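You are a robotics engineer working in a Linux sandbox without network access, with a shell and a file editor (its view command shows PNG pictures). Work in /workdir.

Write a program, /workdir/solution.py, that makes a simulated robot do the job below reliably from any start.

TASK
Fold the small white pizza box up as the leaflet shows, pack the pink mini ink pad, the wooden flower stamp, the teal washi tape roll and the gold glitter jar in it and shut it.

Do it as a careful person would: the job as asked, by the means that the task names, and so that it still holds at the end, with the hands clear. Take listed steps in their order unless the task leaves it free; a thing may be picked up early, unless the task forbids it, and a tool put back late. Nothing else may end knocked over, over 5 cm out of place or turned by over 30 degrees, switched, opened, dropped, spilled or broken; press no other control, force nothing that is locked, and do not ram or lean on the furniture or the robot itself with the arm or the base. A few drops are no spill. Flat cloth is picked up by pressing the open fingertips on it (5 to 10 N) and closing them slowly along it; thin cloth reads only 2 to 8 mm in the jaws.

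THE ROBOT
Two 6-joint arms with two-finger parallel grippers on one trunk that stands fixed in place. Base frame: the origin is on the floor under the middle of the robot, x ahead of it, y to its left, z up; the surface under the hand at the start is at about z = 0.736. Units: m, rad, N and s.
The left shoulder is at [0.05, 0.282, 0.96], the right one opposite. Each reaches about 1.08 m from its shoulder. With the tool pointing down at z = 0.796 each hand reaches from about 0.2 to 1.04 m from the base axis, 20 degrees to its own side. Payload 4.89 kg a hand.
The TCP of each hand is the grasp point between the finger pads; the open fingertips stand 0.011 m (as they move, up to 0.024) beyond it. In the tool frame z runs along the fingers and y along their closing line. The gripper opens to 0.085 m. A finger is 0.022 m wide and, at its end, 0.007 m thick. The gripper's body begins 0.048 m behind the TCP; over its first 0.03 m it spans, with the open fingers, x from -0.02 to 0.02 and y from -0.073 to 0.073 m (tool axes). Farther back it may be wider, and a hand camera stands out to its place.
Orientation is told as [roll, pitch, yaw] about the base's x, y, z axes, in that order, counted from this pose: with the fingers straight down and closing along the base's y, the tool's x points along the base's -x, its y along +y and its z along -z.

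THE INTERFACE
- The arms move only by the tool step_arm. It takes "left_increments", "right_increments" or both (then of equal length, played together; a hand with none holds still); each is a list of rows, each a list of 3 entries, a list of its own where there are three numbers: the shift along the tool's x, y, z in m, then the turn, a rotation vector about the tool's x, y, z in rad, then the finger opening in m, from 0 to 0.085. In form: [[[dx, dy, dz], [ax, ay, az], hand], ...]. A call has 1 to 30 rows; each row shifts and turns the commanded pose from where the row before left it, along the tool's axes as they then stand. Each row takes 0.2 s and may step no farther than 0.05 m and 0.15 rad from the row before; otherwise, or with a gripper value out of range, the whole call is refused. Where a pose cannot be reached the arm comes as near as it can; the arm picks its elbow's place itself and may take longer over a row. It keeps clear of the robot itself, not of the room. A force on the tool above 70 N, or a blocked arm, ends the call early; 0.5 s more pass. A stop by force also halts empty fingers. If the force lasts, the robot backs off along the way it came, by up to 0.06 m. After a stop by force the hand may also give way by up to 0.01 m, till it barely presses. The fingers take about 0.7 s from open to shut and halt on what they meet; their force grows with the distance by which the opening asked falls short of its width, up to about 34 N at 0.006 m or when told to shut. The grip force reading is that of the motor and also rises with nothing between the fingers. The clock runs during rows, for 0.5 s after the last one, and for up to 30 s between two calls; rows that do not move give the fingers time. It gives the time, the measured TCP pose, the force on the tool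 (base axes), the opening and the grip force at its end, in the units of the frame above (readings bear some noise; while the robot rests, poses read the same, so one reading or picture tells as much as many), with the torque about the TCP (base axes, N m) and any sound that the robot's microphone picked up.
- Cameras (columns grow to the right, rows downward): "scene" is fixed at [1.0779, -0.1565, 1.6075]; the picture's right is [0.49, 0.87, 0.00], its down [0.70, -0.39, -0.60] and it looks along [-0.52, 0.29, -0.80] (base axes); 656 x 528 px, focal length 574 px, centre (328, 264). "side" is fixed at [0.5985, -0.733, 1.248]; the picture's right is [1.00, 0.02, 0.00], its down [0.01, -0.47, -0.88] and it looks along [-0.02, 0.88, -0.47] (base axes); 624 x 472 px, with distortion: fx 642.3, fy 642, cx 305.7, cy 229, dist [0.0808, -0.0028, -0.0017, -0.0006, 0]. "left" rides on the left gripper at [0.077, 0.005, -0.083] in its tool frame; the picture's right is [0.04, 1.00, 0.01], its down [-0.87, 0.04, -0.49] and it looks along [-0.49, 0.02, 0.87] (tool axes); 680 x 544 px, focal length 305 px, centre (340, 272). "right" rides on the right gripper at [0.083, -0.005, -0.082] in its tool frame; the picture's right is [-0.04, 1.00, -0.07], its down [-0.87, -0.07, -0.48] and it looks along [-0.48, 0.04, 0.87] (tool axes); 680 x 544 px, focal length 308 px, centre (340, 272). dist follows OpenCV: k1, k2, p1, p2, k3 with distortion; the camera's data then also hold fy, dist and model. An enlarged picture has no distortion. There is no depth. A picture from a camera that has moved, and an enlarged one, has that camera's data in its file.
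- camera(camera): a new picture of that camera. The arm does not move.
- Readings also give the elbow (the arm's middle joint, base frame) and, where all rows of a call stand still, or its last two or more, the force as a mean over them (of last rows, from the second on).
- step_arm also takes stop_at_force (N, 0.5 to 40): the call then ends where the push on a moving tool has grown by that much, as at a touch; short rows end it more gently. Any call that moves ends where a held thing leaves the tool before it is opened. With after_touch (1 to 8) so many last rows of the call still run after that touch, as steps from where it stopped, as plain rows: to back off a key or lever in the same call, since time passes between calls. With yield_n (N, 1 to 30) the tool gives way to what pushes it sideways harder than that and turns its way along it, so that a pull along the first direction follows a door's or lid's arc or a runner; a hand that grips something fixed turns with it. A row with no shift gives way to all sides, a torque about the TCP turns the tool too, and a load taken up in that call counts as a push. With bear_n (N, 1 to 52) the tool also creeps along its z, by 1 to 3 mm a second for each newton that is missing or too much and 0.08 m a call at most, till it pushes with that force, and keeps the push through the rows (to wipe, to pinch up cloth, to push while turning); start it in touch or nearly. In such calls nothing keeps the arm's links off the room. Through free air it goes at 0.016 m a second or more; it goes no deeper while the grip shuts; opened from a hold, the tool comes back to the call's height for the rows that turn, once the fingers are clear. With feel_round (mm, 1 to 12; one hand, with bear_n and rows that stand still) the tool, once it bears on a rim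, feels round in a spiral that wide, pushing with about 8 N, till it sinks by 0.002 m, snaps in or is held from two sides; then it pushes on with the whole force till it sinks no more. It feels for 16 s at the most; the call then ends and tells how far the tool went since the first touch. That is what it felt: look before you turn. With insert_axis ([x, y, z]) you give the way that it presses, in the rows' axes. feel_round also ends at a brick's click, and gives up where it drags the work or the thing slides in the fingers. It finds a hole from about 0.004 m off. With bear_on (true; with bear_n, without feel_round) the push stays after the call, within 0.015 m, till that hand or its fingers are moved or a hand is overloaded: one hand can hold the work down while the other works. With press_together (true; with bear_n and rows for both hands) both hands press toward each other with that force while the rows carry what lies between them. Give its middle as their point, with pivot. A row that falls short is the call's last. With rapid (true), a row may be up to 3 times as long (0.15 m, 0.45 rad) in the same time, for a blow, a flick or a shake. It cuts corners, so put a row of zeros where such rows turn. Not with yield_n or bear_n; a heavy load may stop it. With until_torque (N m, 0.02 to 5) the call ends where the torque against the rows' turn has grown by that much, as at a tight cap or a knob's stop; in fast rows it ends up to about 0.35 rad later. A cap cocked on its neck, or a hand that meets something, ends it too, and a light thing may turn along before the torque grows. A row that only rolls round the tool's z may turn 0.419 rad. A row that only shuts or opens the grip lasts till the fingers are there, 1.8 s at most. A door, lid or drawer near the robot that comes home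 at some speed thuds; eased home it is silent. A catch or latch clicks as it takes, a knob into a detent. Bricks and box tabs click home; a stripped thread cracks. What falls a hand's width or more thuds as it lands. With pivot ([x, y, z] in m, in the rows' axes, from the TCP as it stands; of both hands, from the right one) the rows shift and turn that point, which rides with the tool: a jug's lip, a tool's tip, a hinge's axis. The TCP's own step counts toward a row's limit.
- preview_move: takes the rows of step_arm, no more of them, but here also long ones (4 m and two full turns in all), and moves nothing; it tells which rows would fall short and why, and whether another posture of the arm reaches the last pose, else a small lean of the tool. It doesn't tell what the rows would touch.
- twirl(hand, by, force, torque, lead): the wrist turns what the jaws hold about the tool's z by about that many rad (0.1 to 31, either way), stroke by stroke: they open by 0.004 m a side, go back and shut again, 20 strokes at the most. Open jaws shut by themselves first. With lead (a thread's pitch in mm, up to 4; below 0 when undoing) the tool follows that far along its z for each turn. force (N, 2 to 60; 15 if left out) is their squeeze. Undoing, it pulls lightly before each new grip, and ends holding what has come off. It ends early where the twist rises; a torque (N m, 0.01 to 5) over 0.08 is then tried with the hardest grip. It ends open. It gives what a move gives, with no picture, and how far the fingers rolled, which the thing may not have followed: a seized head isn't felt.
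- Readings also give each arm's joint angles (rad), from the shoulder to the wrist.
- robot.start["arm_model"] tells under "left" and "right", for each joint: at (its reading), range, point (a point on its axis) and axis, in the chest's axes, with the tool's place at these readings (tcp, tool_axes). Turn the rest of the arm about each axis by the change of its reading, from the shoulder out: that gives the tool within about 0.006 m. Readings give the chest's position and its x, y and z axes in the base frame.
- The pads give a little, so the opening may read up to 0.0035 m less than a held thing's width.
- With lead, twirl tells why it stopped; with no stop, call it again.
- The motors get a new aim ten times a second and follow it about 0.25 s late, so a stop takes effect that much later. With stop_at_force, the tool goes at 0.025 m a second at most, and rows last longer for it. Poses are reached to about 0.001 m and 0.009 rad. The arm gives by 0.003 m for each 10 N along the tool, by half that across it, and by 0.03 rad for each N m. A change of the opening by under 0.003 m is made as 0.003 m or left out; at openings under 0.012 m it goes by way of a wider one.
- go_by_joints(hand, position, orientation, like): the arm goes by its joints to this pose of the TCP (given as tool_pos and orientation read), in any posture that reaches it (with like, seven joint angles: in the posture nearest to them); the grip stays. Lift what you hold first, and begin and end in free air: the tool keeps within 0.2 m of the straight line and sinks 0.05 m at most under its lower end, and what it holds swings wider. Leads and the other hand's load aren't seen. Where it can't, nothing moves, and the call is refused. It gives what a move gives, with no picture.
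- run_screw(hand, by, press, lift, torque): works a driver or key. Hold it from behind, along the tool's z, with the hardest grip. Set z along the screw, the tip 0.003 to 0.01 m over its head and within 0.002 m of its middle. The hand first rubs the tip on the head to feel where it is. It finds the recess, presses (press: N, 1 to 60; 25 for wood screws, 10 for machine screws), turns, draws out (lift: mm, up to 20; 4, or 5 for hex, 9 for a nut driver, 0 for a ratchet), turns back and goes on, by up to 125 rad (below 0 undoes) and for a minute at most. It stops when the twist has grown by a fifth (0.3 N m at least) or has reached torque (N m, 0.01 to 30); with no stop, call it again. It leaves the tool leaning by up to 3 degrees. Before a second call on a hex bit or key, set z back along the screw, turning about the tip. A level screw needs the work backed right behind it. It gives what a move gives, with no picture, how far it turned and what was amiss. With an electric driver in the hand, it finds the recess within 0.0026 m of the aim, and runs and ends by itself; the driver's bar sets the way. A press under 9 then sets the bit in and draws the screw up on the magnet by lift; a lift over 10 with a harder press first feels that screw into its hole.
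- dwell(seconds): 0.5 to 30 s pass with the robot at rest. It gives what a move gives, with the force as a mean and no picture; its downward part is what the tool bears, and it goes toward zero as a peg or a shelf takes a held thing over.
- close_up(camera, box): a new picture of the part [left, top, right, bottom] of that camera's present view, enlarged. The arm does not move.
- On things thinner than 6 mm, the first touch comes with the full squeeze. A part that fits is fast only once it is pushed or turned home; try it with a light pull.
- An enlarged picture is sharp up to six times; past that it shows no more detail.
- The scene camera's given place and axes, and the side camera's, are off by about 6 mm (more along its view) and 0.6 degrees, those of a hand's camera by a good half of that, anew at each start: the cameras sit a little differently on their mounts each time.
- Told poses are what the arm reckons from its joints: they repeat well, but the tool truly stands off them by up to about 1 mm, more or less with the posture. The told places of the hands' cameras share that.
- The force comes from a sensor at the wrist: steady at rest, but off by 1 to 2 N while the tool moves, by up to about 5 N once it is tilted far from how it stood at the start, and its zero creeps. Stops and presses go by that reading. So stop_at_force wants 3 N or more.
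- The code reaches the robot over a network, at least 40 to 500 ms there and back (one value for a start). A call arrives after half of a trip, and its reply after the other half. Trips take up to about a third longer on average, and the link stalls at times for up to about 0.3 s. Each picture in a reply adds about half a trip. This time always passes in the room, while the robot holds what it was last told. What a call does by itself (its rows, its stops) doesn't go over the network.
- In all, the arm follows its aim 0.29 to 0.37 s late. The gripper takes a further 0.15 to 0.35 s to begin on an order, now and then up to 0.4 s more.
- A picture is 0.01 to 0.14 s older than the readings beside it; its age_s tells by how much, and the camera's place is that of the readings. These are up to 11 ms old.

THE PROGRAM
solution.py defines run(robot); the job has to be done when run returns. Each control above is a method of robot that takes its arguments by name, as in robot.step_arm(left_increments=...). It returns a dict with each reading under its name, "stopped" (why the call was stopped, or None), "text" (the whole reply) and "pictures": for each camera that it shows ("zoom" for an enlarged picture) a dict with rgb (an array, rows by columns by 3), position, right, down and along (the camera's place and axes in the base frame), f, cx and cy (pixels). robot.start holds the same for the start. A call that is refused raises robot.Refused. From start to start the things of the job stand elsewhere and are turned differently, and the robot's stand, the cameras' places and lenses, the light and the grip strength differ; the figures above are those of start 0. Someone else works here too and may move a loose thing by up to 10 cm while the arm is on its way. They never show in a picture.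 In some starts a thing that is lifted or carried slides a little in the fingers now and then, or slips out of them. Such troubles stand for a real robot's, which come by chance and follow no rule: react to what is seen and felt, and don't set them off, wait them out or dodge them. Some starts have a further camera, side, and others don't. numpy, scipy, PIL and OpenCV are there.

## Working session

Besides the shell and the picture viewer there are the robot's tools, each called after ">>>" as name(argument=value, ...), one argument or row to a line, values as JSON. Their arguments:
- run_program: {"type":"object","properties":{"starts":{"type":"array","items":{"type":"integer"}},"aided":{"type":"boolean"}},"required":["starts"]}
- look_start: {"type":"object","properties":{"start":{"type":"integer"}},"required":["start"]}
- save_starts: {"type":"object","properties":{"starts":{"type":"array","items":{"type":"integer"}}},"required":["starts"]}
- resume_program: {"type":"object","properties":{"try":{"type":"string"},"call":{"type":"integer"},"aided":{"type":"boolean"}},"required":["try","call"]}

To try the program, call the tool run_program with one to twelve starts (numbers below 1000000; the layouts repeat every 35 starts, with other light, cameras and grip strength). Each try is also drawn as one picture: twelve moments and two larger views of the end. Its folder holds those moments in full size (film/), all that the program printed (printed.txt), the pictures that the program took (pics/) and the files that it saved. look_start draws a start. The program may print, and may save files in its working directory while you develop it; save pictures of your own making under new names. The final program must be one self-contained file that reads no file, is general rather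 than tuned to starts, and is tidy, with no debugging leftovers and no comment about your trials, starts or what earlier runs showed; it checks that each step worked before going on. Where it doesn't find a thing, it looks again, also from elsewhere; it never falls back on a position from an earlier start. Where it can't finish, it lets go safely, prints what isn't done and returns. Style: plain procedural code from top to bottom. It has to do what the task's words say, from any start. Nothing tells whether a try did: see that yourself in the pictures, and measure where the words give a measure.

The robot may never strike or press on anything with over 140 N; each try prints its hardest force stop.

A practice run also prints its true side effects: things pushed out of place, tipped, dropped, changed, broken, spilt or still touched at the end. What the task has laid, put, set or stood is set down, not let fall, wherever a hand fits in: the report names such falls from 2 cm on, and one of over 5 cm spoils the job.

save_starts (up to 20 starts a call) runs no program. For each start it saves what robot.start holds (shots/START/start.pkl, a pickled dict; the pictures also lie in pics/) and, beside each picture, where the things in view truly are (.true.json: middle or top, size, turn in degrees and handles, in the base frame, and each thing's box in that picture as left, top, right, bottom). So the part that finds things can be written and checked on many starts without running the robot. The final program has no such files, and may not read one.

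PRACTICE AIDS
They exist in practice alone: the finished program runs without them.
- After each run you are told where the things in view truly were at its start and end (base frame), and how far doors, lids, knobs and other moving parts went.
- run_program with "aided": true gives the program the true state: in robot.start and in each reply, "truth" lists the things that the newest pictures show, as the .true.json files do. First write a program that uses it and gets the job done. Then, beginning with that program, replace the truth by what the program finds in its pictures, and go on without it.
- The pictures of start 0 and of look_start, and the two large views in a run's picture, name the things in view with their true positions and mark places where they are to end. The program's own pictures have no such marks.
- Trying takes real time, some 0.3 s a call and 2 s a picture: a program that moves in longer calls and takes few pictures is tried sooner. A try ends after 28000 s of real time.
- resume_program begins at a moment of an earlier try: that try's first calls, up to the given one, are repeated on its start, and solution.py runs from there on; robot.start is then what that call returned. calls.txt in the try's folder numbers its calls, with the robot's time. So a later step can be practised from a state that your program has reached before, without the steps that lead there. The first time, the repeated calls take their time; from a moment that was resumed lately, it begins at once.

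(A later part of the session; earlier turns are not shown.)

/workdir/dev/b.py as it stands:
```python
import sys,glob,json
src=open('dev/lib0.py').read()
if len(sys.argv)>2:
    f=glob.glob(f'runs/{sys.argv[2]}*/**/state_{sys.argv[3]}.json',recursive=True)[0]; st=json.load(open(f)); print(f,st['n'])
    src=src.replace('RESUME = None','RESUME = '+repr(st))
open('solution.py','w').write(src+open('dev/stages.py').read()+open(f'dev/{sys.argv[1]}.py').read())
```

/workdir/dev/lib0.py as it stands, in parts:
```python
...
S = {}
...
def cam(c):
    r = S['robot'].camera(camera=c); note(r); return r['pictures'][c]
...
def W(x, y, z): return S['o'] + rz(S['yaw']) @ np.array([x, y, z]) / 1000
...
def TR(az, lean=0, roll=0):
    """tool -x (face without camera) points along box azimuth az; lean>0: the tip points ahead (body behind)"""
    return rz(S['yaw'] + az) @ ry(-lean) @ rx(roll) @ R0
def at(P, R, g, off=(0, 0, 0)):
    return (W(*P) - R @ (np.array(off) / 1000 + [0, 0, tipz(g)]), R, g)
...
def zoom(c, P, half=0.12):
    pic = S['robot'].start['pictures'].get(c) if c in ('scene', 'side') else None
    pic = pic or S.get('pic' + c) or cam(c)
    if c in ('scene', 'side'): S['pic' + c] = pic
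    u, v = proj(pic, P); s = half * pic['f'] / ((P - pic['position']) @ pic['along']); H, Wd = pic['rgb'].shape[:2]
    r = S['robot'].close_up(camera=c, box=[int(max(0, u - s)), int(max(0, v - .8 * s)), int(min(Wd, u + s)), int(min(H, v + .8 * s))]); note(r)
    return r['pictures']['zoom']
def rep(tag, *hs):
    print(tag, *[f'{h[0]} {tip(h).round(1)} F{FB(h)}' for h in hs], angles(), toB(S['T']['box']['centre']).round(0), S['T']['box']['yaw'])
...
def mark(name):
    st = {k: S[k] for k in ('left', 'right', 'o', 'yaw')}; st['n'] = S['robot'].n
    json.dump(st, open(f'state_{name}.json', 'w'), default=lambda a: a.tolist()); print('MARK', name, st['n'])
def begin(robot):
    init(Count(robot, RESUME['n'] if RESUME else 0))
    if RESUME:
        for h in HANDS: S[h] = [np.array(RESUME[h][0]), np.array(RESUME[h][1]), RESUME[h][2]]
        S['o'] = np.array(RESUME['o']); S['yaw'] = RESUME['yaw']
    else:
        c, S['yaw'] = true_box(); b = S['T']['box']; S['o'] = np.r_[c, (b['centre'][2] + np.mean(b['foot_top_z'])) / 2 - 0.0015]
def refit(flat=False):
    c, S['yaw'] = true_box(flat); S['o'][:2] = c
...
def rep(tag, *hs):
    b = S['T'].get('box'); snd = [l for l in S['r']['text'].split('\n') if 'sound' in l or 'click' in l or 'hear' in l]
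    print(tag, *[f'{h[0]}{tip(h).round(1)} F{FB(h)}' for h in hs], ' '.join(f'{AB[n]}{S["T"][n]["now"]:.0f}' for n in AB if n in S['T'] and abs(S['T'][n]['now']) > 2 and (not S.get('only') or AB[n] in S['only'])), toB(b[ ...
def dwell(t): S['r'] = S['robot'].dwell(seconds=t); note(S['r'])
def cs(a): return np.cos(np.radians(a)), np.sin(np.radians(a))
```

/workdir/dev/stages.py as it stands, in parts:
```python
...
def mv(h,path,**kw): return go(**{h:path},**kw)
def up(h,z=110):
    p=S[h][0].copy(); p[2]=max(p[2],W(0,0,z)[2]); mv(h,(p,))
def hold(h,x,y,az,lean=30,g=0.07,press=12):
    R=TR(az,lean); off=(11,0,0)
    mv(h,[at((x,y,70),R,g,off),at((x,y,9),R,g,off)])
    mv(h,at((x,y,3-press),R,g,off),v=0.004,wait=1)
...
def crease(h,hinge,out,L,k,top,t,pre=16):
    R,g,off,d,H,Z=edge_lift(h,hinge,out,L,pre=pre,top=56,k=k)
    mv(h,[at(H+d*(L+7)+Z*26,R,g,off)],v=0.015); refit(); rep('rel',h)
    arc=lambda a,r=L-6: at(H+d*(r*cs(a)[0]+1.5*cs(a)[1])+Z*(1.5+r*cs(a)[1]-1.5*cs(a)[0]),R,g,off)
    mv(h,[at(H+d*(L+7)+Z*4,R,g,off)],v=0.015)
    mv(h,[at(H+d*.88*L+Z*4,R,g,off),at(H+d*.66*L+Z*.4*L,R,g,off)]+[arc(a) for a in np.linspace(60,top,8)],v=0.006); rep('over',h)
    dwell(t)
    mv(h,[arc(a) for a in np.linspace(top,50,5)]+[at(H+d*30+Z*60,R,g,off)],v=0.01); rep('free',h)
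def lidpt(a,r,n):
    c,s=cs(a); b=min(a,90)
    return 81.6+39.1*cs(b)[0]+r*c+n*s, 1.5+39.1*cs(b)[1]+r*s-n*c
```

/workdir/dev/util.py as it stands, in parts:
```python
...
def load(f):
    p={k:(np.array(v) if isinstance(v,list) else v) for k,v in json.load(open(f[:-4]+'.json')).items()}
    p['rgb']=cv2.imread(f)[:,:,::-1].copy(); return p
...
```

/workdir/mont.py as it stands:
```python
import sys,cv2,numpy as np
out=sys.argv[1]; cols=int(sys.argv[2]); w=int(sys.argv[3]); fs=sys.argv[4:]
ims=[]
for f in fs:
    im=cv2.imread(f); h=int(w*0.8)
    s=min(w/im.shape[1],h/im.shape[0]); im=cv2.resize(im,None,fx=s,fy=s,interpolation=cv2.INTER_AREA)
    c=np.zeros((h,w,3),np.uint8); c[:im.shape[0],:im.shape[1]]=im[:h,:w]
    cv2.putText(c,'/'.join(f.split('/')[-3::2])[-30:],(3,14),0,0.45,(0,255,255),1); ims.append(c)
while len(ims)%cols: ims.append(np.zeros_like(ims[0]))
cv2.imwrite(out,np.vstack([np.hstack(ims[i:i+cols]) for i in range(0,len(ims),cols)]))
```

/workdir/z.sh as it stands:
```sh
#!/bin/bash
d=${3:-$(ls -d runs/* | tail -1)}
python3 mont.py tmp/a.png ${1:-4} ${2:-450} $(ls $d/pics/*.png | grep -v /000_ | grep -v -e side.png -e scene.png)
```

View /workdir/tmp/a.png

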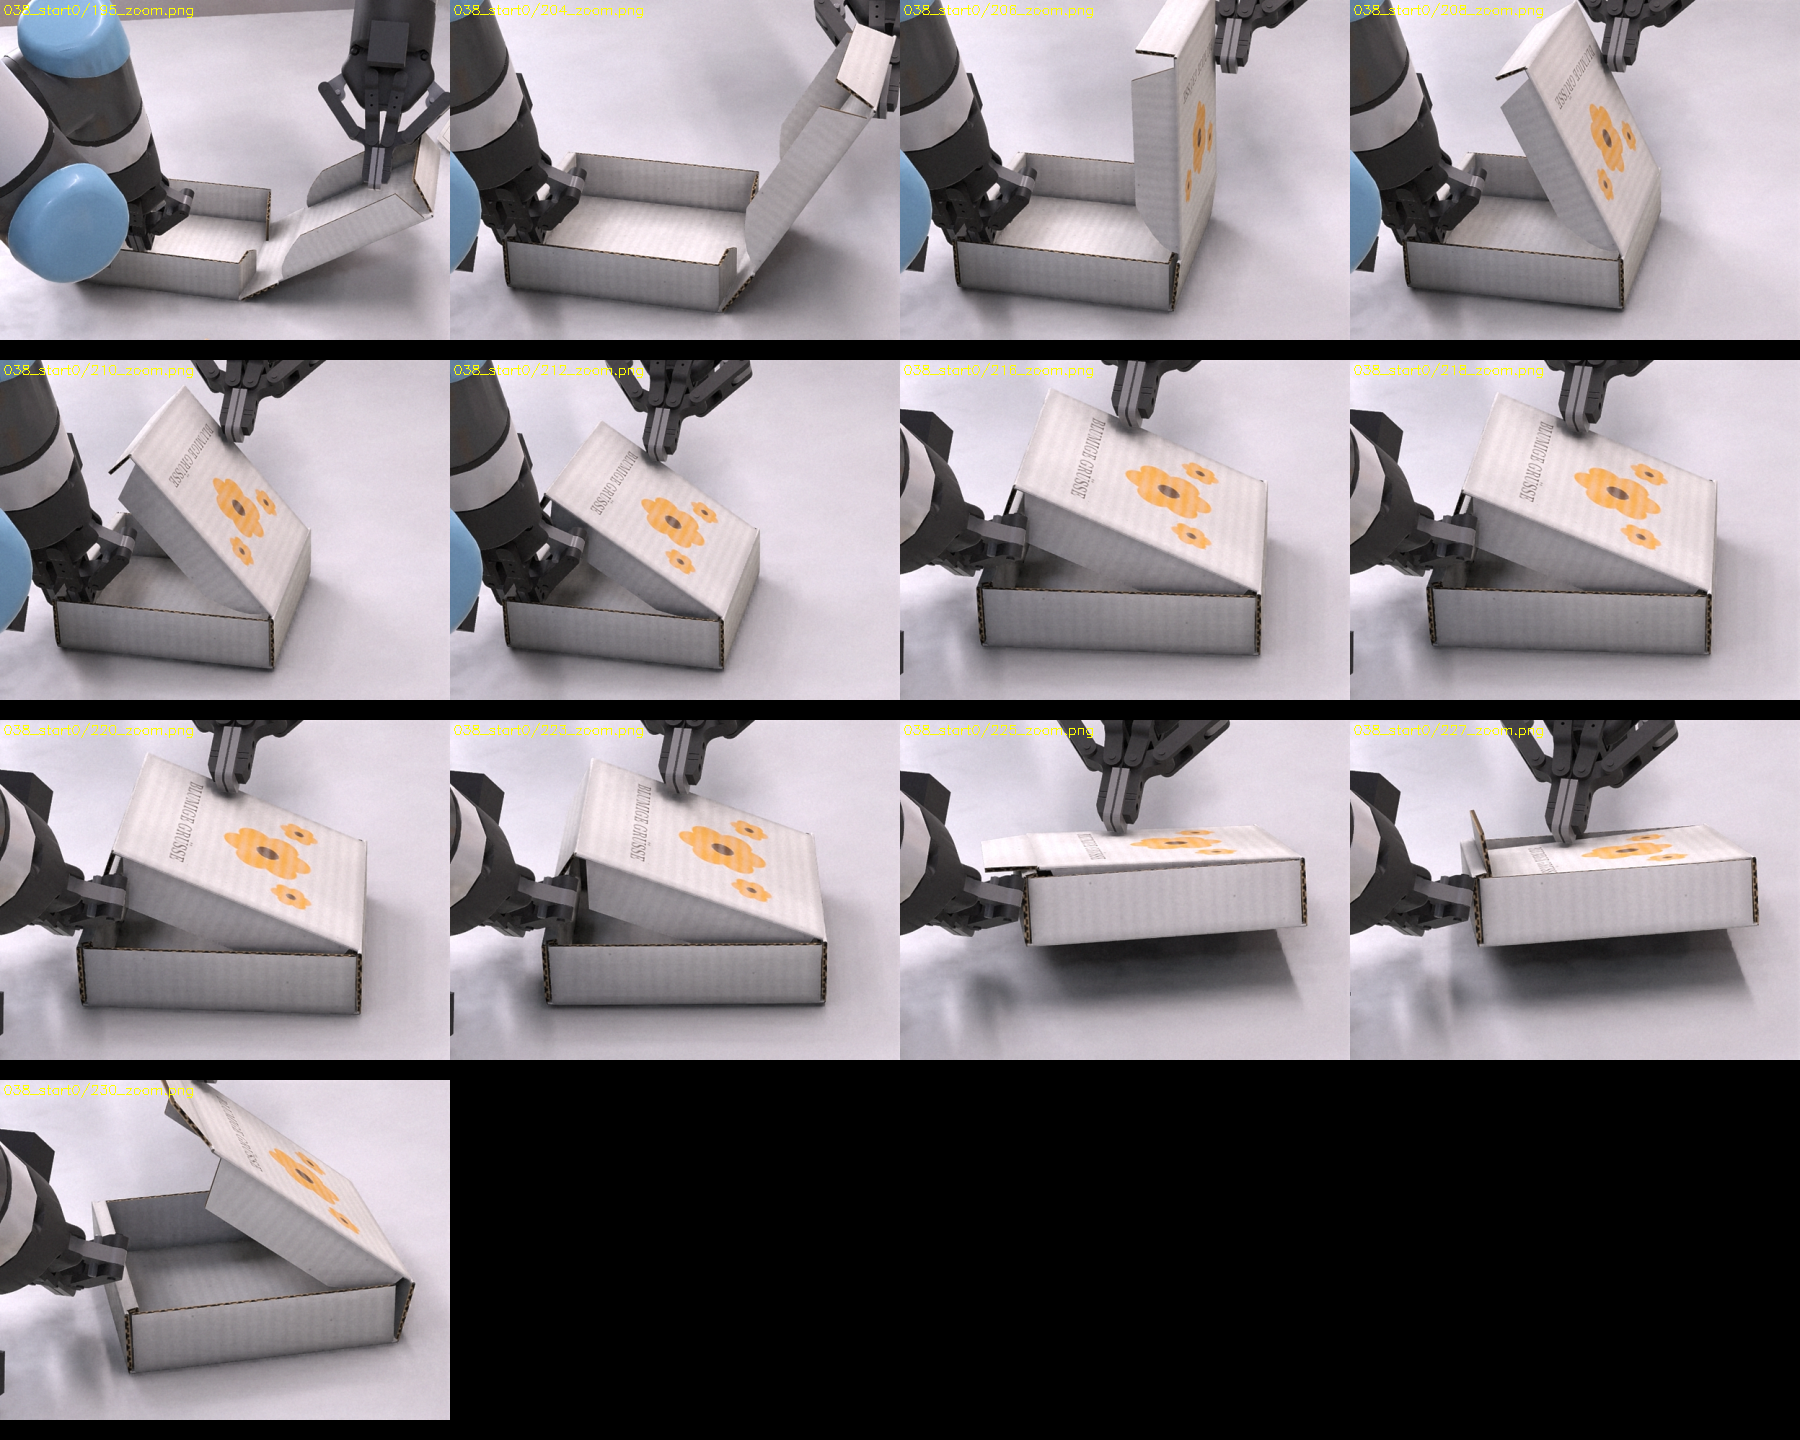

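```bash
cd /workdir && cat > dev/e19.py <<'E'
def run(robot):
    begin(robot); S['only']=['BW','LID','FLAP','LW','RW','FW','LBE']
    h='left'; R=TR(0,50)
    A=lambda a,r=110,x=-74: at((x,*lidpt(a,r,1.5+12.5*cs(a)[1]+(14.4 if a<90 else 21)*abs(cs(a)[0]))),R,0.0,(0,0,-20))
    mv(h,A(140),v=0.01)
    mv('right',(None,None,0.02),wait=3); mv('right',[at((60,-80,50),TR(180,30),0.02),at((130,-140,90),TR(180,30),0.02)],v=0.01); zoom('scene',W(0,0,40),0.13); rep('stop','left','right')
    for a in (150,160,165,170,175,180,182):
        mv(h,A(a),v=0.005,wait=2);  zoom('side',W(0,0,40),0.13); cam('scene'); rep(a,'left')
    up(h,200); dwell(5); zoom('side',W(0,0,40),0.13);  zoom('scene',W(0,0,40),0.13); rep('end')
    dwell(30); zoom('side',W(0,0,40),0.13); rep('end')
E
python3 dev/b.py e19 038 half
```

```text
runs/038_start0/state_half.json 170
```

>>> resume_program(
  try="038_start0",
  call=170,
  aided=true,
)

```text
start 0: the program ran to its end; ended at 450 s after 33 calls; force stops 0; side effects: none; picture: runs/039_start0/film.png
truly, at the start (base frame, m): small white pizza box middle [0.529, 0.179, 0.737], turned -103.0 degrees; pink mini ink pad middle [0.54, -0.125, 0.755], turned -128.0 degrees; small white pizza box inside top [0.531, 0.179, 0.738], turned -103.0 degrees; wooden flower stamp middle [0.573, -0.053, 0.756], turned -129.0 degrees; teal washi tape roll middle [0.61, -0.187, 0.753], turned 85.0 degrees; gold glitter jar middle [0.651, -0.105, 0.757], turned -58.0 degrees; small white pizza box left side middle [0.55, 0.273, 0.737], turned to 0.0 degrees (shut 90.0, open 0.0); small white pizza box left back ear middle [0.648, 0.25, 0.737], turned to 0.0 degrees (shut 90.0, open 0.0); small white pizza box back wall middle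 [0.628, 0.157, 0.737], turned to -0.0 degrees (shut 90.0, open 0.0); small white pizza box left front ear middle [0.451, 0.296, 0.737], turned to 0.0 degrees (shut 90.0, open 0.0); small white pizza box front wall middle [0.43, 0.202, 0.737], turned to -0.0 degrees (shut 90.0, open 0.0); small white pizza box wall top middle [0.408, 0.207, 0.737], turned to 0.0 degrees (shut 90.0, open 0.0); small white pizza box right side middle [0.508, 0.086, 0.737], turned to 0.0 degrees (shut 90.0, open 0.0); small white pizza box left lid wing middle [0.743, 0.219, 0.737], turned to 0.0 degrees (shut 90.0, open 0.0); small white pizza box right back ear middle [0.606, 0.064, 0.737], turned to 0.0 degrees (shut 90.0, open 0.0); small white pizza box lid middle [0.721, 0.135, 0.737], turned to 0.0 degrees (shut 90.0, open 0.0)
truly, at the end (base frame, m): small white pizza box middle [0.519, 0.18, 0.737], turned -94.0 degrees; pink mini ink pad middle [0.54, -0.125, 0.755], turned -128.0 degrees; small white pizza box inside top [0.521, 0.18, 0.738], turned -94.0 degrees; wooden flower stamp middle [0.573, -0.053, 0.756], turned -129.0 degrees; teal washi tape roll middle [0.61, -0.187, 0.753], turned 85.0 degrees; gold glitter jar middle [0.651, -0.105, 0.757], turned -58.0 degrees; small white pizza box lid flap middle [0.579, 0.176, 0.913], turned to 94.8 degrees (shut 90.0, open 0.0); small white pizza box left lid wing middle [0.599, 0.247, 0.842], turned to 87.1 degrees (shut 90.0, open 0.0); small white pizza box right front ear middle [0.437, 0.133, 0.757], turned to 89.5 degrees (shut 90.0, open 0.0); small white pizza box lid middle [0.609, 0.174, 0.842], turned to 50.7 degrees (shut 90.0, open 0.0); small white pizza box wall top middle [0.441, 0.185, 0.777], turned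 to 78.3 degrees (shut 90.0, open 0.0); small white pizza box front wall middle [0.437, 0.185, 0.757], turned to 89.4 degrees (shut 90.0, open 0.0); small white pizza box inner wall middle [0.445, 0.185, 0.758], turned to 100.4 degrees (shut 90.0, open 0.0); small white pizza box right side middle [0.514, 0.103, 0.757], turned to 89.1 degrees (shut 90.0, open 0.0); small white pizza box left side middle [0.524, 0.257, 0.757], turned to 89.1 degrees (shut 90.0, open 0.0); small white pizza box right lid wing middle [0.59, 0.104, 0.842], turned to 95.2 degrees (shut 90.0, open 0.0)
truly, parts that move: small white pizza box left side turns from 90 (shut) to 0 (open) degrees: 0 at the start, 0 to 89.1 on the way, 89.1 at the end; small white pizza box left back ear turns from 90 (shut) to 0 (open) degrees: 0 at the start, 0 to 90.1 on the way, 90 at the end; small white pizza box back wall turns from 90 (shut) to 0 (open) degrees: -0 at the start, -0 to 90.6 on the way, 90.6 at the end; small white pizza box left front ear turns from 90 (shut) to 0 (open) degrees: 0 at the start, 0 to 0 on the way, 0 at the end; small white pizza box front wall turns from 90 (shut) to 0 (open) degrees: -0 at the start, -0 to 90.5 on the way, 89.4 at the end; small white pizza box wall top turns from 90 (shut) to 0 (open) degrees: 0 at the start, 0 to 80.8 on the way, 78.3 at the end; small white pizza box right side turns from 90 (shut) to 0 (open) degrees: 0 at the start, 0 to 89.1 on the way, 89.1 at the end; small white pizza box left lid wing turns from 90 (shut) to 0 (open) degrees: 0 at the start, 0 to 95.2 on the way, 87.1 at the end
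stop l[-58.8  13.8 120.1] F[-0.1 -0.3 -0.1] r[ 129.6 -140.4   89.2] F[0.4 0.6 0.9] LBE90 BW90 FW89 LID44 FLAP95 LW85 RW95 [-0. -3.  2.] t0
150 l[-58.6  -1.1 107. ] F[-0.4  0.5  0.7] LBE90 BW91 FW89 LID54 FLAP95 LW85 RW95 [-1. -6.  2.] t0
160 l[-59.  -12.9  91.8] F[-0.7  0.3  0.7] LBE90 BW91 FW89 LID64 FLAP95 LW86 RW95 [-2. -9.  2.] t0
165 l[-58.8 -18.1  82.3] F[0.3 0.1 0.7] LBE90 BW91 FW89 LID70 FLAP95 LW86 RW95 [ -2. -10.   2.] t0
170 l[-58.5 -22.6  73.6] F[-0.3  0.4  0.1] LBE90 BW91 FW89 LID76 FLAP95 LW86 RW95 [ -2. -11.   2.] t0
175 l[-59.4 -25.6  63.3] F[-0.1  0.2  0.1] LBE90 BW91 FW89 LID82 FLAP95 LW86 RW95 [ -3. -12.   2.] t0
180 l[-58.6 -28.4  52. ] F[ 0.5 -0.2  0.9] LBE90 BW90 FW89 LID89 FLAP95 LW87 RW95 [ -2. -14.   2.] t0
182 l[-58.9 -29.   48.2] F[-0.2 -0.2  1.1] LBE90 BW91 FW89 LID91 FLAP95 LW87 RW95 [ -3. -15.   2.] t0
end LBE90 BW91 FW89 LID51 FLAP95 LW87 RW95 [ -4. -21.   2.] t0
end LBE90 BW91 FW89 LID51 FLAP95 LW87 RW95 [ -4. -21.   2.] t0
```

```bash
cd /workdir && ./z.sh 4 400
```

```text
(no output)
```

View /workdir/tmp/a.png

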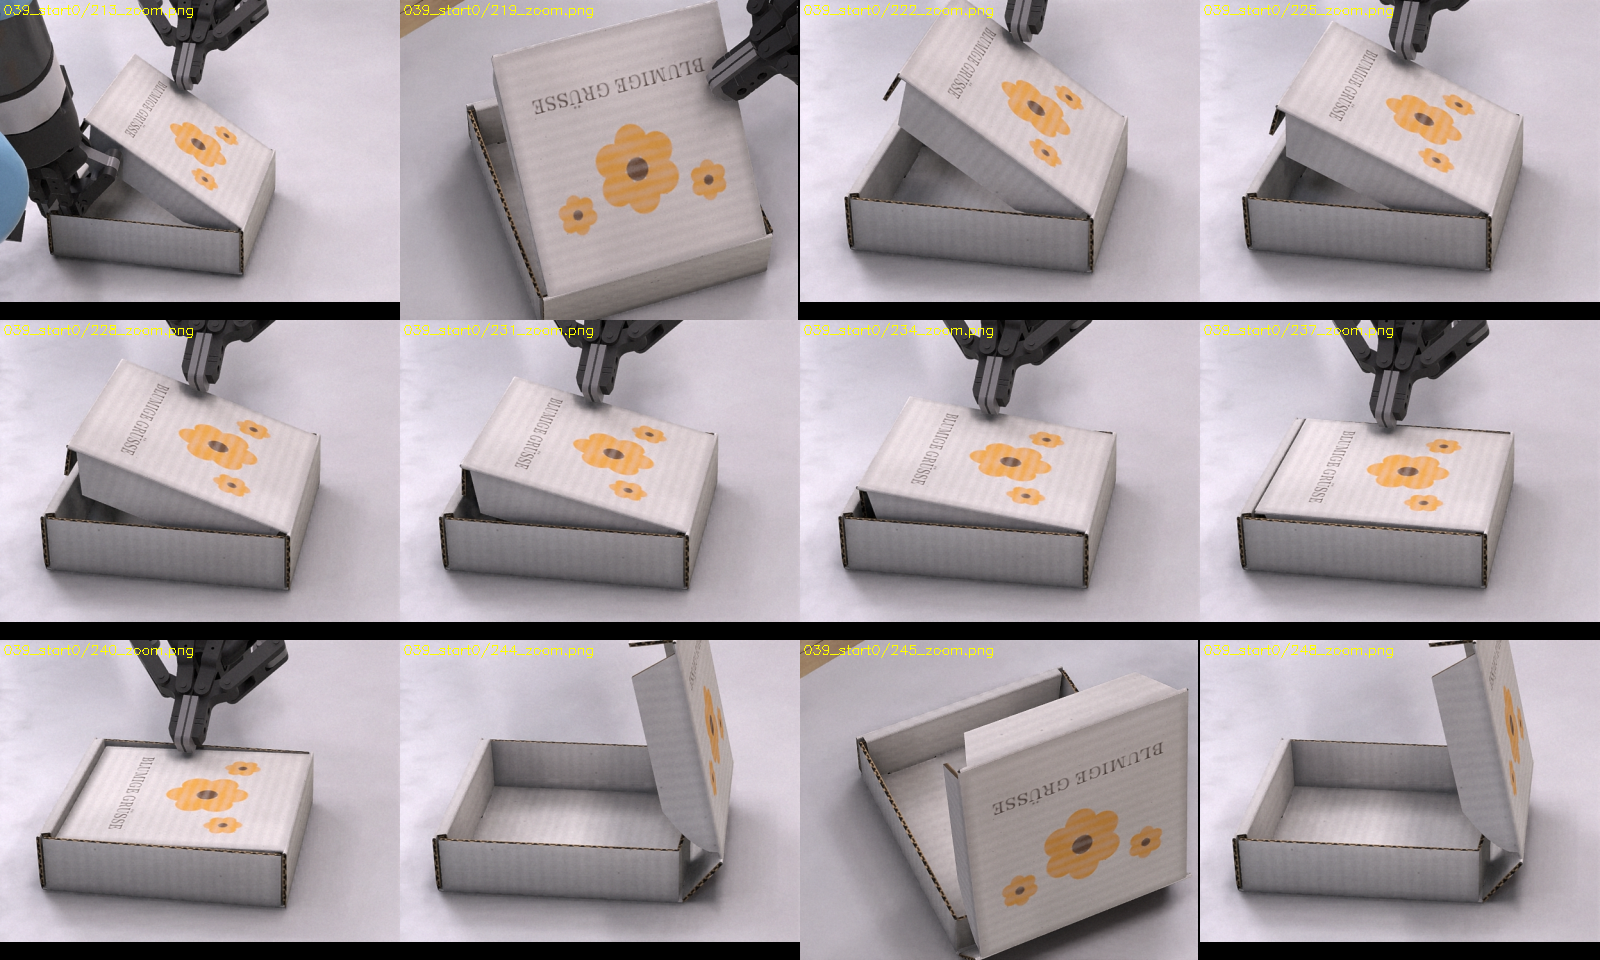

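```bash
cd /workdir
for d in runs/014*; do echo $d; grep -h -e free -e over -e rel $d/printed.txt | cut -c1-200 | head -8; done; cat tmp/sum.py | head -30
```

```text
runs/014_start0
runs/014_start18
runs/014_start23
runs/014_start30
runs/014_start35
runs/014_start6
import json,pickle,glob
import numpy as np, cv2
names=set()
for s in range(35):
    T={}
    for f in glob.glob(f'shots/{s}/pics/*.true.json'):
        for t in json.load(open(f))['things']: T[t['name']]=t
    names|=set(T)
    d=pickle.load(open(f'shots/{s}/start.pkl','rb'))
    b=T['small white pizza box']
    print(s,list(d['pictures']),b['centre'],b['size'],b['yaw'],b['foot_top_z'], T['small white pizza box inside']['size'])
    for n in ['pink mini ink pad','wooden flower stamp','teal washi tape roll','gold glitter jar']:
        t=T[n]; print('      ',n[:6],t['centre'],t['size'],t['yaw'],t['tilt'],t['foot_top_z'])
print(names)
for k in range(3):
    ims=[cv2.resize(cv2.imread(f'shots/{s}/pics/000_scene.png'),(492,396)) if s<35 else np.zeros((396,492,3),np.uint8) for s in range(12*k,12*k+12)]
    cv2.imwrite(f'tmp/m{k}.png',np.vstack([np.hstack(ims[i*4:i*4+4]) for i in range(3)]))
```

```bash
cd /workdir && head -c 700 runs/014_start18/printed.txt; echo; head -c 700 runs/014_start0/printed.txt; echo; python3 - <<'E'
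import json,glob,numpy as np
for s in range(35):
    T={}
    for f in glob.glob(f'shots/{s}/pics/*.true.json'):
        for t in json.load(open(f))['things']: T[t['name']]=t
    b=T['small white pizza box']
    it=np.array([T[n]['centre'] for n in ['pink mini ink pad','wooden flower stamp','teal washi tape roll','gold glitter jar']]).mean(0)
    print(s,b['centre'],b['yaw'],it[:2].round(2), [n for n in T if 'pizza' not in n][4:])
E
```

```text
('flat', array([-4.9, -0.7,  8.6]), np.float64(0.58))
('roll', array([-1.4,  0.3,  1.4]), np.float64(1.02))
('drag', array([ 5.2, -1.3, 11.8]), np.float64(0.45))
drag l[-38.   41.1   1.7] F[ 5.  -1.3 12. ]  [-33.   2.   1.] t0
-0.5215069147009928

('flat', array([-5.2, -0.3,  9.1]), np.float64(0.57))
('roll', array([-2.1,  0.1,  1.4]), np.float64(1.5))
('drag', array([ 5.7, -0.8, 13.3]), np.float64(0.43))
drag l[-37.9  41.5   2.2] F[ 5.8 -0.9 13.5]  [-32.   3.   2.] t0
-0.18778715278925517

0 [0.529, 0.179, 0.737] -103.0 [ 0.59 -0.12] []
1 [0.42, 0.078, 0.749] -52.0 [ 0.45 -0.17] ['flowered tea towel']
2 [0.707, 0.189, 0.745] -33.0 [ 0.74 -0.14] []
3 [0.398, 0.11, 0.742] -98.0 [ 0.48 -0.16] ['small goods board', 'flowered tea towel']
4 [0.543, 0.205, 0.732] -58.0 [ 0.6  -0.17] ['small goods board', 'flowered tea towel']
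5 [0.58, 0.083, 0.742] 16.0 [ 0.42 -0.17] ['flowered tea towel']
6 [0.672, 0.204, 0.735] -92.0 [ 0.57 -0.15] ['flowered tea towel', 'small goods board']
7 [0.496, 0.044, 0.737] -46.0 [ 0.46 -0.24] ['flowered tea towel']
8 [0.429, 0.288, 0.744] -88.0 [0.45 0.03] ['small goods board']
9 [0.734, 0.166, 0.75] -11.0 [ 0.77 -0.11] []
10 [0.47, 0.283, 0.737] 10.0 [ 0.48 -0.06] ['small goods board']
11 [0.709, 0.18, 0.734] -74.0 [ 0.71 -0.12] []
12 [0.685, 0.156, 0.741] -81.0 [ 0.67 -0.1 ] ['small goods board', 'flowered tea towel']
13 [0.782, 0.181, 0.733] -140.0 [ 0.71 -0.14] ['small goods board', 'flowered tea towel']
14 [0.58, 0.189, 0.744] -37.0 [ 0.63 -0.13] ['small goods board']
15 [0.668, 0.178, 0.733] 35.0 [ 0.83 -0.13] []
16 [0.592, 0.159, 0.735] -52.0 [ 0.44 -0.1 ] ['small goods board']
17 [0.531, 0.182, 0.739] -62.0 [ 0.54 -0.1 ] ['flowered tea towel', 'small goods board']
18 [0.553, 0.279, 0.75] -89.0 [0.45 0.01] ['small goods board']
19 [0.662, 0.162, 0.732] -12.0 [ 0.8  -0.14] ['small goods board']
20 [0.438, 0.025, 0.75] -24.0 [ 0.44 -0.28] ['flowered tea towel']
21 [0.569, 0.075, 0.75] 2.0 [ 0.49 -0.23] ['small goods board']
22 [0.645, 0.168, 0.749] 57.0 [ 0.54 -0.12] ['flowered tea towel', 'small goods board']
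23 [0.422, 0.167, 0.734] -101.0 [ 0.41 -0.11] ['flowered tea towel']
24 [0.532, 0.011, 0.735] -118.0 [ 0.44 -0.19] ['flowered tea towel']
25 [0.556, 0.129, 0.751] 3.0 [ 0.53 -0.17] ['flowered tea towel', 'small goods board']
26 [0.492, 0.142, 0.747] -9.0 [ 0.46 -0.15] ['flowered tea towel']
27 [0.823, 0.204, 0.748] -5.0 [ 0.67 -0.13] []
28 [0.621, 0.126, 0.751] -99.0 [ 0.62 -0.08] ['flowered tea towel']
29 [0.516, 0.069, 0.733] 4.0 [ 0.47 -0.22] ['small goods board']
30 [0.439, 0.216, 0.734] -101.0 [ 0.5  -0.09] ['small goods board']
31 [0.804, 0.173, 0.75] -17.0 [ 0.78 -0.1 ] ['small goods board']
32 [0.736, 0.159, 0.747] -115.0 [ 0.68 -0.11] ['small goods board']
33 [0.579, 0.035, 0.743] -50.0 [ 0.49 -0.22] []
34 [0.558, 0.164, 0.734] 11.0 [ 0.6  -0.11] []
```

```bash
cd /workdir && cat >> dev/stages.py <<'E'
def tray_lift(h='right',top=100):
    g=0.06
    B=lambda y,z,roll=10: at((0,y,z),TR(180,0,-roll),g,(0,g*500,0))
    up(h,110)
    mv(h,[B(-95,90),B(-95,2)]); mv(h,B(-79,2),v=0.004,wait=1); rep('push','left','right')
    A=lambda a: B(81.6-164.7*cs(a)[0]+4-a/15,2+164.7*cs(a)[1]-min(a/3,15))
    for a0,a1 in ((5,15),(20,30),(35,60),(65,top)):
        mv(h,[A(a) for a in range(a0,a1+1,5)],v=0.02,wait=1); rep(a1,'left','right')
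    dwell(10); rep('held','right')
    mv(h,[A(a) for a in range(top,34,-5)],v=0.02,wait=1); rep('rel','right')
    up(h,220); up('left',110); rep('free')
E
cat > dev/e20.py <<'E'
def run(robot):
    begin(robot); S['only']=['BW','LID','FLAP','LW','RW']; dwell(.5); refit()
    hold('right',20,190,180,g=0.0,press=16)
    mv('left',at((-60,300,70),TR(0),0.04))
    crease('left',(-15,273.7),90,30.8,-1,115,.5,pre=18); up('left',70); up('right',70); refit()
    mark('flap')
    mv('right',at((100,-50,90),TR(180),0.06))
    hold('left',-10,190,0,g=0.0,press=12)
    tray_lift(); up('left',200); cam('scene'); rep('up'); mark('tray')
    R=TR(180,30); h='right'
    mv(h,[at((30,-10,190),R,0.0)])
    mv(h,[at((30,81.6-110*cs(a)[0]+6*cs(a)[1],1.5+110*cs(a)[1]+6*cs(a)[0]),R,0.0,(11,0,0)) for a in range(60,-1,-10)],v=0.02,wait=1); cam('scene'); refit(); rep('tipped',h)
    R=TR(180,35); up('right',80)
    mv('right',[at((45,-78.2,80),R,0.04),at((45,-78.2,22),R,0.04)],v=0.02); mv('right',(None,None,0.0),wait=3); refit(); rep('pinch','right')
    h='left'; g=0.08
    B=lambda y,z,roll=0: at((-15,y,z),TR(0,15,roll),g,(0,g*500,0))
    mv(h,[B(265,200,-10),B(265,80,-10)])
    C=lambda a: B(*(np.array(lidpt(a,153,2))-[0,22]),-10)
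    mv(h,[C(a) for a in range(35,91,5)],v=0.02,wait=1); cam('scene'); rep(90,h,'right')
    A=lambda a,r=131,roll=0: B(*lidpt(a,r,1.5),roll)
    mv(h,[A(a,roll=-10) for a in range(95,136,5)],v=0.02,wait=1); cam('scene'); rep(135,h,'right'); zoom('side',W(0,0,60),0.15)
    mv('right',(None,None,0.022),wait=3); mv('right',[at((70,-78,58),R,0.022),at((170,-90,90),R,0.022)],v=0.015); rep('off',h)
    mark('half')
    mv(h,[A(a,roll=-10) for a in range(140,163,5)],v=0.02,wait=1); cam('scene'); rep(160,h); zoom('side',W(0,0,40),0.13)
    mv('right',[at((170,130,70),R,0.0),at((20,125,60),R,0.0),at((-5,115,28),R,0.0)]); mv('right',at((-5,94,28),R,0.0),v=0.006,wait=1); rep('back',h,'right'); zoom('side',W(0,0,40),0.13)
    mark('back')
E
python3 dev/b.py e20 035 wings
```

```text
runs/035_start0/state_wings.json 120
```

>>> resume_program(
  try="035_start0",
  call=120,
  aided=true,
)

```text
start 0: the program ran to its end; ended at 384 s after 51 calls; force stops 0; side effects: kit box lid is still touched; picture: runs/040_start0/film.png
truly, at the start (base frame, m): small white pizza box middle [0.529, 0.179, 0.737], turned -103.0 degrees; pink mini ink pad middle [0.54, -0.125, 0.755], turned -128.0 degrees; small white pizza box inside top [0.531, 0.179, 0.738], turned -103.0 degrees; wooden flower stamp middle [0.573, -0.053, 0.756], turned -129.0 degrees; teal washi tape roll middle [0.61, -0.187, 0.753], turned 85.0 degrees; gold glitter jar middle [0.651, -0.105, 0.757], turned -58.0 degrees; small white pizza box left side middle [0.55, 0.273, 0.737], turned to 0.0 degrees (shut 90.0, open 0.0); small white pizza box left back ear middle [0.648, 0.25, 0.737], turned to 0.0 degrees (shut 90.0, open 0.0); small white pizza box back wall middle [0.628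, 0.157, 0.737], turned to -0.0 degrees (shut 90.0, open 0.0); small white pizza box left front ear middle [0.451, 0.296, 0.737], turned to 0.0 degrees (shut 90.0, open 0.0); small white pizza box front wall middle [0.43, 0.202, 0.737], turned to -0.0 degrees (shut 90.0, open 0.0); small white pizza box wall top middle [0.408, 0.207, 0.737], turned to 0.0 degrees (shut 90.0, open 0.0); small white pizza box right side middle [0.508, 0.086, 0.737], turned to 0.0 degrees (shut 90.0, open 0.0); small white pizza box left lid wing middle [0.743, 0.219, 0.737], turned to 0.0 degrees (shut 90.0, open 0.0); small white pizza box right back ear middle [0.606, 0.064, 0.737], turned to 0.0 degrees (shut 90.0, open 0.0); small white pizza box lid middle [0.721, 0.135, 0.737], turned to 0.0 degrees (shut 90.0, open 0.0)
truly, at the end (base frame, m): small white pizza box middle [0.531, 0.174, 0.737], turned -100.0 degrees; pink mini ink pad middle [0.54, -0.125, 0.755], turned -128.0 degrees; small white pizza box inside top [0.533, 0.174, 0.738], turned -100.0 degrees; wooden flower stamp middle [0.573, -0.053, 0.756], turned -129.0 degrees; teal washi tape roll middle [0.61, -0.187, 0.753], turned 85.0 degrees; gold glitter jar middle [0.651, -0.105, 0.757], turned -58.0 degrees; small white pizza box lid flap middle [0.458, 0.188, 0.821], turned to 57.8 degrees (shut 90.0, open 0.0); small white pizza box back wall middle [0.611, 0.16, 0.757], turned to 90.6 degrees (shut 90.0, open 0.0); small white pizza box right back ear middle [0.598, 0.106, 0.757], turned to 90.0 degrees (shut 90.0, open 0.0); small white pizza box wall top middle [0.454, 0.188, 0.777], turned to 78.5 degrees (shut 90.0, open 0.0); small white pizza box inner wall middle [0.458, 0.188, 0.758], turned to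 100.2 degrees (shut 90.0, open 0.0); small white pizza box front wall middle [0.451, 0.189, 0.757], turned to 89.4 degrees (shut 90.0, open 0.0); small white pizza box lid middle [0.54, 0.173, 0.803], turned to 68.6 degrees (shut 90.0, open 0.0); small white pizza box left lid wing middle [0.546, 0.244, 0.79], turned to 95.2 degrees (shut 90.0, open 0.0); small white pizza box right front ear middle [0.445, 0.136, 0.757], turned to 89.5 degrees (shut 90.0, open 0.0); small white pizza box right lid wing middle [0.52, 0.104, 0.79], turned to 95.2 degrees (shut 90.0, open 0.0)
truly, parts that move: small white pizza box left side turns from 90 (shut) to 0 (open) degrees: 0 at the start, 0 to 88.6 on the way, 88.3 at the end; small white pizza box left back ear turns from 90 (shut) to 0 (open) degrees: 0 at the start, 0 to 90 on the way, 90 at the end; small white pizza box back wall turns from 90 (shut) to 0 (open) degrees: -0 at the start, -0.1 to 90.6 on the way, 90.6 at the end; small white pizza box left front ear turns from 90 (shut) to 0 (open) degrees: 0 at the start, 0 to 0 on the way, 0 at the end; small white pizza box front wall turns from 90 (shut) to 0 (open) degrees: -0 at the start, -0 to 89.7 on the way, 89.4 at the end; small white pizza box wall top turns from 90 (shut) to 0 (open) degrees: 0 at the start, 0 to 80.8 on the way, 78.5 at the end; small white pizza box right side turns from 90 (shut) to 0 (open) degrees: 0 at the start, 0 to 88.6 on the way, 88.3 at the end; small white pizza box left lid wing turns from 90 (shut) to 0 (open) degrees: 0 at the start, 0 to 95.2 on the way, 95.2 at the end
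push l[-17.3 277.1   9.8] F[-3.1 26.1  3.2] FLAP11 LW95 RW95 [ 3. -3.  2.] t0
lift l[-17.  256.4  34.9] F[-4.   5.8  8.6] FLAP76 LW95 RW95 [ 3. -3.  2.] t0
rel l[-11.  295.1  31. ] F[ 0.4 -0.2  0.4] FLAP36 LW95 RW95 [ 0. -0.  2.] t0
over l[-15.4 246.4  30.2] F[-0.2  3.3  0.4] FLAP109 LW95 RW95 [ 0. -0.  2.] t0
free l[-15.8 283.9  65.1] F[ 0.2  0.2 -0.1] FLAP58 LW95 RW95 [ 0. -0.  2.] t0
MARK flap 134
push l[ -0.2 190.5   8.5] F[ 1.  -6.3 25.3] r[ -0.1 -51.6   7.9] F[ 1.  -4.9 -0.7] FLAP58 LW95 RW95 [-0.  1.  2.] t0
15 l[ -0.2 190.6   8.5] F[ 1.  -6.2 25.1] r[  0.  -47.2  44.7] F[-0.2 -5.5  0.6] BW6 LID6 FLAP58 LW95 RW95 [ 0.  3. 22.] t12
30 l[ -0.2 190.6   8.5] F[ 1.  -5.6 24.8] r[ -0.  -33.8  81.2] F[ 2.5 -9.9  3.5] BW19 LID6 FLAP58 LW95 RW95 [ 0.  9. 41.] t25
60 l[ -0.2 190.7   8.5] F[ 1.1 -4.5 23.7] r[ -0.5  24.1 142.2] F[  3.5 -10.6  14.8] BW56 FLAP58 LW95 RW95 [ 0. 37. 70.] t56
100 l[ -0.2 190.8   8.5] F[ 1.2 -5.3 24.8] r[ -0.4 136.8 154.4] F[ 0.4 -0.3  0.2] BW89 LID11 FLAP58 LW95 RW95 [-0. 97. 90.] t100
held r[ -0.4 136.8 154.2] F[ 0.3 -0.3  0. ] BW90 LID10 FLAP58 LW95 RW95 [-0. 97. 89.] t100
rel r[ -0.2 -21.7  90.3] F[ 0.4  0.8 -0.4] BW42 FLAP58 LW95 RW95 [ 1. 22. 57.] t42
free BW42 FLAP58 LW95 RW95 [-0. 21. 57.] t42
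up BW42 FLAP58 LW95 RW95 [-0. 21. 57.] t42
MARK tray 150
tipped r[ 19.8 -27.2  12.2] F[ 0.1 -0.2  1.6] BW42 FLAP58 LW95 RW95 [ 0. -0.  2.] t0
pinch r[ 43.4 -78.1  19.9] F[ 0.4 -0.1  1.6] BW42 FLAP58 LW95 RW95 [-0. -0.  2.] t0
90 l[-17.7  44.2 179.9] F[ 0.2  0.2 -0.1] r[ 43.7 -78.4  20. ] F[ 0.4 -0.2  1.3] BW38 LID6 FLAP58 LW95 RW95 [ 1. -0.  2.] t0
135 l[-17.9 -49.8 142.7] F[ 1.   0.6 -0.3] r[ 43.7 -78.7  19.9] F[ 0.8 -0.9  1.4] BW38 LID44 FLAP58 LW95 RW95 [-0. -0.  2.] t0
off l[-17.9 -49.9 142.8] F[0.1 0.  0.2] BW38 LID43 FLAP58 LW95 RW95 [-1. -3.  2.] t0
MARK half 165
160 l[-17.8 -80.5  95.2] F[ 0.4 -0.2  0.7] BW38 LID69 FLAP58 LW95 RW95 [-0. -5.  2.] t0
back l[-17.8 -80.6  95.3] F[0.4 0.2 0.3] r[-6.3 95.6 27.3] F[0.1 0.2 0.6] BW91 LID69 FLAP58 LW95 RW95 [-1. -7.  2.] t0
MARK back 171
```

```bash
cd /workdir && ./z.sh 4 450
```

```text
(no output)
```

View /workdir/tmp/a.png

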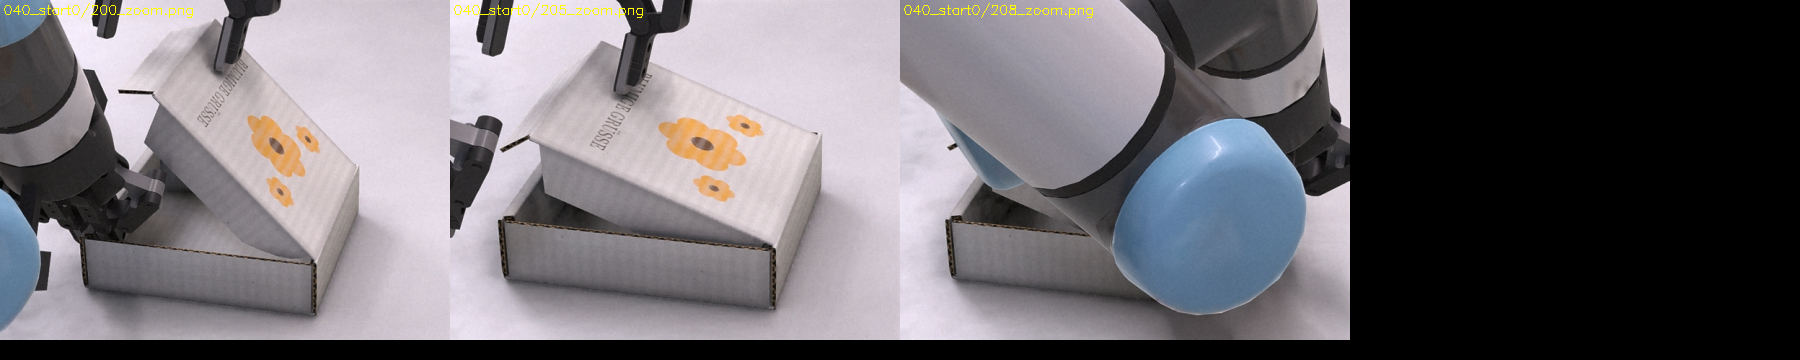

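```bash
cd /workdir && cat > dev/e21.py <<'E'
def run(robot):
    begin(robot); S['only']=['BW','LID','FLAP','LW','RW','IW']
    h='left'; g=0.08
    def A(yf,phi,roll):
        yr=yf+80*cs(roll)[0]
        return at((-12,yr,45+(81.6-yr)*np.tan(np.radians(phi))),TR(0,15,roll),g,(0,g*500,0))
    for a in [(-110,20,8),(-94,18,8),(-80,17,8),(-70,17,8),(-60,17,8),(-62,12,6),(-66,8,3),(-80,7,0),(-100,4,-5),(-120,0,-8)]:
        mv(h,A(*a),v=0.004,wait=1); rep(a,h,'right')
    cam('left')
    mv('right',at((100,130,70),TR(180,35),0.0),v=0.01)
    mv(h,A(-120,15,-8),v=0.004); up(h,150); mv('right',at((250,0,150),TR(180,0),0.0)); zoom('side',W(0,0,40),0.13); zoom('scene',W(0,0,40),0.13); rep('end')
    dwell(30); zoom('side',W(0,0,40),0.13); rep('end')
E
python3 dev/b.py e21 040 back
```

```text
runs/040_start0/state_back.json 171
```

>>> resume_program(
  try="040_start0",
  call=171,
  aided=true,
)

```text
start 0: the program ran to its end; ended at 442 s after 22 calls; force stops 0; side effects: none; picture: runs/041_start0/film.png
truly, at the start (base frame, m): small white pizza box middle [0.529, 0.179, 0.737], turned -103.0 degrees; pink mini ink pad middle [0.54, -0.125, 0.755], turned -128.0 degrees; small white pizza box inside top [0.531, 0.179, 0.738], turned -103.0 degrees; wooden flower stamp middle [0.573, -0.053, 0.756], turned -129.0 degrees; teal washi tape roll middle [0.61, -0.187, 0.753], turned 85.0 degrees; gold glitter jar middle [0.651, -0.105, 0.757], turned -58.0 degrees; small white pizza box left side middle [0.55, 0.273, 0.737], turned to 0.0 degrees (shut 90.0, open 0.0); small white pizza box left back ear middle [0.648, 0.25, 0.737], turned to 0.0 degrees (shut 90.0, open 0.0); small white pizza box back wall middle [0.628, 0.157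, 0.737], turned to -0.0 degrees (shut 90.0, open 0.0); small white pizza box left front ear middle [0.451, 0.296, 0.737], turned to 0.0 degrees (shut 90.0, open 0.0); small white pizza box front wall middle [0.43, 0.202, 0.737], turned to -0.0 degrees (shut 90.0, open 0.0); small white pizza box wall top middle [0.408, 0.207, 0.737], turned to 0.0 degrees (shut 90.0, open 0.0); small white pizza box right side middle [0.508, 0.086, 0.737], turned to 0.0 degrees (shut 90.0, open 0.0); small white pizza box left lid wing middle [0.743, 0.219, 0.737], turned to 0.0 degrees (shut 90.0, open 0.0); small white pizza box right back ear middle [0.606, 0.064, 0.737], turned to 0.0 degrees (shut 90.0, open 0.0); small white pizza box lid middle [0.721, 0.135, 0.737], turned to 0.0 degrees (shut 90.0, open 0.0)
truly, at the end (base frame, m): small white pizza box middle [0.494, 0.182, 0.737], turned -101.0 degrees; pink mini ink pad middle [0.54, -0.125, 0.755], turned -128.0 degrees; small white pizza box inside top [0.496, 0.181, 0.738], turned -101.0 degrees; wooden flower stamp middle [0.573, -0.053, 0.756], turned -129.0 degrees; teal washi tape roll middle [0.61, -0.187, 0.753], turned 85.0 degrees; gold glitter jar middle [0.651, -0.105, 0.757], turned -58.0 degrees; small white pizza box lid middle [0.499, 0.181, 0.775], turned to 90.4 degrees (shut 90.0, open 0.0); small white pizza box wall top middle [0.417, 0.197, 0.777], turned to 78.5 degrees (shut 90.0, open 0.0); small white pizza box lid flap middle [0.424, 0.196, 0.76], turned to 89.8 degrees (shut 90.0, open 0.0); small white pizza box inner wall middle [0.421, 0.197, 0.758], turned to 100.2 degrees (shut 90.0, open 0.0); small white pizza box front wall middle [0.414, 0.198, 0.757], turned to 89.4 degrees (shut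 90.0, open 0.0); small white pizza box left lid wing middle [0.51, 0.251, 0.761], turned to 95.1 degrees (shut 90.0, open 0.0); small white pizza box left front ear middle [0.428, 0.249, 0.757], turned to 89.5 degrees (shut 90.0, open 0.0); small white pizza box left side middle [0.509, 0.257, 0.757], turned to 88.9 degrees (shut 90.0, open 0.0); small white pizza box right lid wing middle [0.482, 0.112, 0.761], turned to 95.2 degrees (shut 90.0, open 0.0); small white pizza box right side middle [0.479, 0.106, 0.757], turned to 88.9 degrees (shut 90.0, open 0.0)
truly, parts that move: small white pizza box left side turns from 90 (shut) to 0 (open) degrees: 0 at the start, 0 to 88.9 on the way, 88.9 at the end; small white pizza box left back ear turns from 90 (shut) to 0 (open) degrees: 0 at the start, 0 to 90.1 on the way, 89.8 at the end; small white pizza box back wall turns from 90 (shut) to 0 (open) degrees: -0 at the start, -0.1 to 90.7 on the way, 90.5 at the end; small white pizza box left front ear turns from 90 (shut) to 0 (open) degrees: 0 at the start, 0 to 89.5 on the way, 89.5 at the end; small white pizza box front wall turns from 90 (shut) to 0 (open) degrees: -0 at the start, -0 to 89.7 on the way, 89.4 at the end; small white pizza box wall top turns from 90 (shut) to 0 (open) degrees: 0 at the start, 0 to 80.8 on the way, 78.5 at the end; small white pizza box right side turns from 90 (shut) to 0 (open) degrees: 0 at the start, 0 to 88.9 on the way, 88.9 at the end; small white pizza box left lid wing turns from 90 (shut) to 0 (open) degrees: 0 at the start, 0 to 95.2 on the way, 95.1 at the end
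(-110, 20, 8) l[-11.9 -70.5  82.6] F[-0.3 -0.6  0. ] r[-6.4 95.2 27. ] F[0.3 0.3 0.7] BW90 IW100 LID67 FLAP58 LW95 [-1. -7.  2.] t0
(-94, 18, 8) l[-11.6 -55.   72.5] F[-0.6 -0.9  0.4] r[-6.3 95.2 27.1] F[ 0.4 -0.   0.7] BW90 IW100 LID69 FLAP58 LW95 [-1. -7.  2.] t0
(-80, 17, 8) l[-11.3 -40.6  66.2] F[-1.  -1.7  1.6] r[-6.2 95.6 27. ] F[0.6 1.5 0. ] BW89 IW100 LID76 FLAP89 LW95 [ 0. -1.  2.] t0
(-70, 17, 8) l[-12.  -31.   63.5] F[-0.4 -3.1  0. ] r[-6.2 95.8 27. ] F[0.8 2.  0.2] BW89 IW100 LID75 FLAP97 LW95 [ 0. -1.  2.] t0
(-60, 17, 8) l[-11.8 -22.4  60.4] F[-0.9 -7.   1.2] r[-6.  96.9 26.9] F[0.9 5.8 0.3] BW89 IW100 LID76 FLAP113 LW95 [-0.  1.  2.] t0
(-62, 12, 6) l[-11.9 -23.7  56.5] F[-1.5 -7.5  2.5] r[-5.9 97.  26.9] F[1.1 6.2 0.5] BW89 IW100 LID77 FLAP111 LW95 [-0.  1.  2.] t0
(-66, 8, 3) l[-13.1 -25.8  56.7] F[-2.5 -3.6  6.6] r[-5.9 95.6 27. ] F[1.6 3.  0.9] BW90 IW100 LID76 FLAP108 LW95 [-1. -0.  2.] t0
(-80, 7, 0) l[-13.3 -37.5  58.7] F[-0.2  1.3  4.4] r[-6.2 95.2 27.1] F[0.3 0.3 1.3] BW91 IW100 LID76 FLAP105 LW95 [ -1. -10.   2.] t0
(-100, 4, -5) l[-13.  -59.9  56.1] F[-0.4 -0.4  1.8] r[-6.3 95.  27.1] F[0.4 0.2 1.2] BW90 IW100 LID84 FLAP94 LW95 [ -0. -28.   2.] t0
(-120, 0, -8) l[-13.5 -80.   51. ] F[0.9 0.1 1.9] r[-6.3 95.  27. ] F[ 0.4 -0.   1. ] BW90 IW100 LID90 FLAP91 LW95 [ -1. -45.   2.] t0
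end BW90 IW100 LID90 FLAP90 LW95 RW95 [ -1. -45.   2.] t0
end BW90 IW100 LID90 FLAP90 LW95 RW95 [ -1. -45.   2.] t0
```

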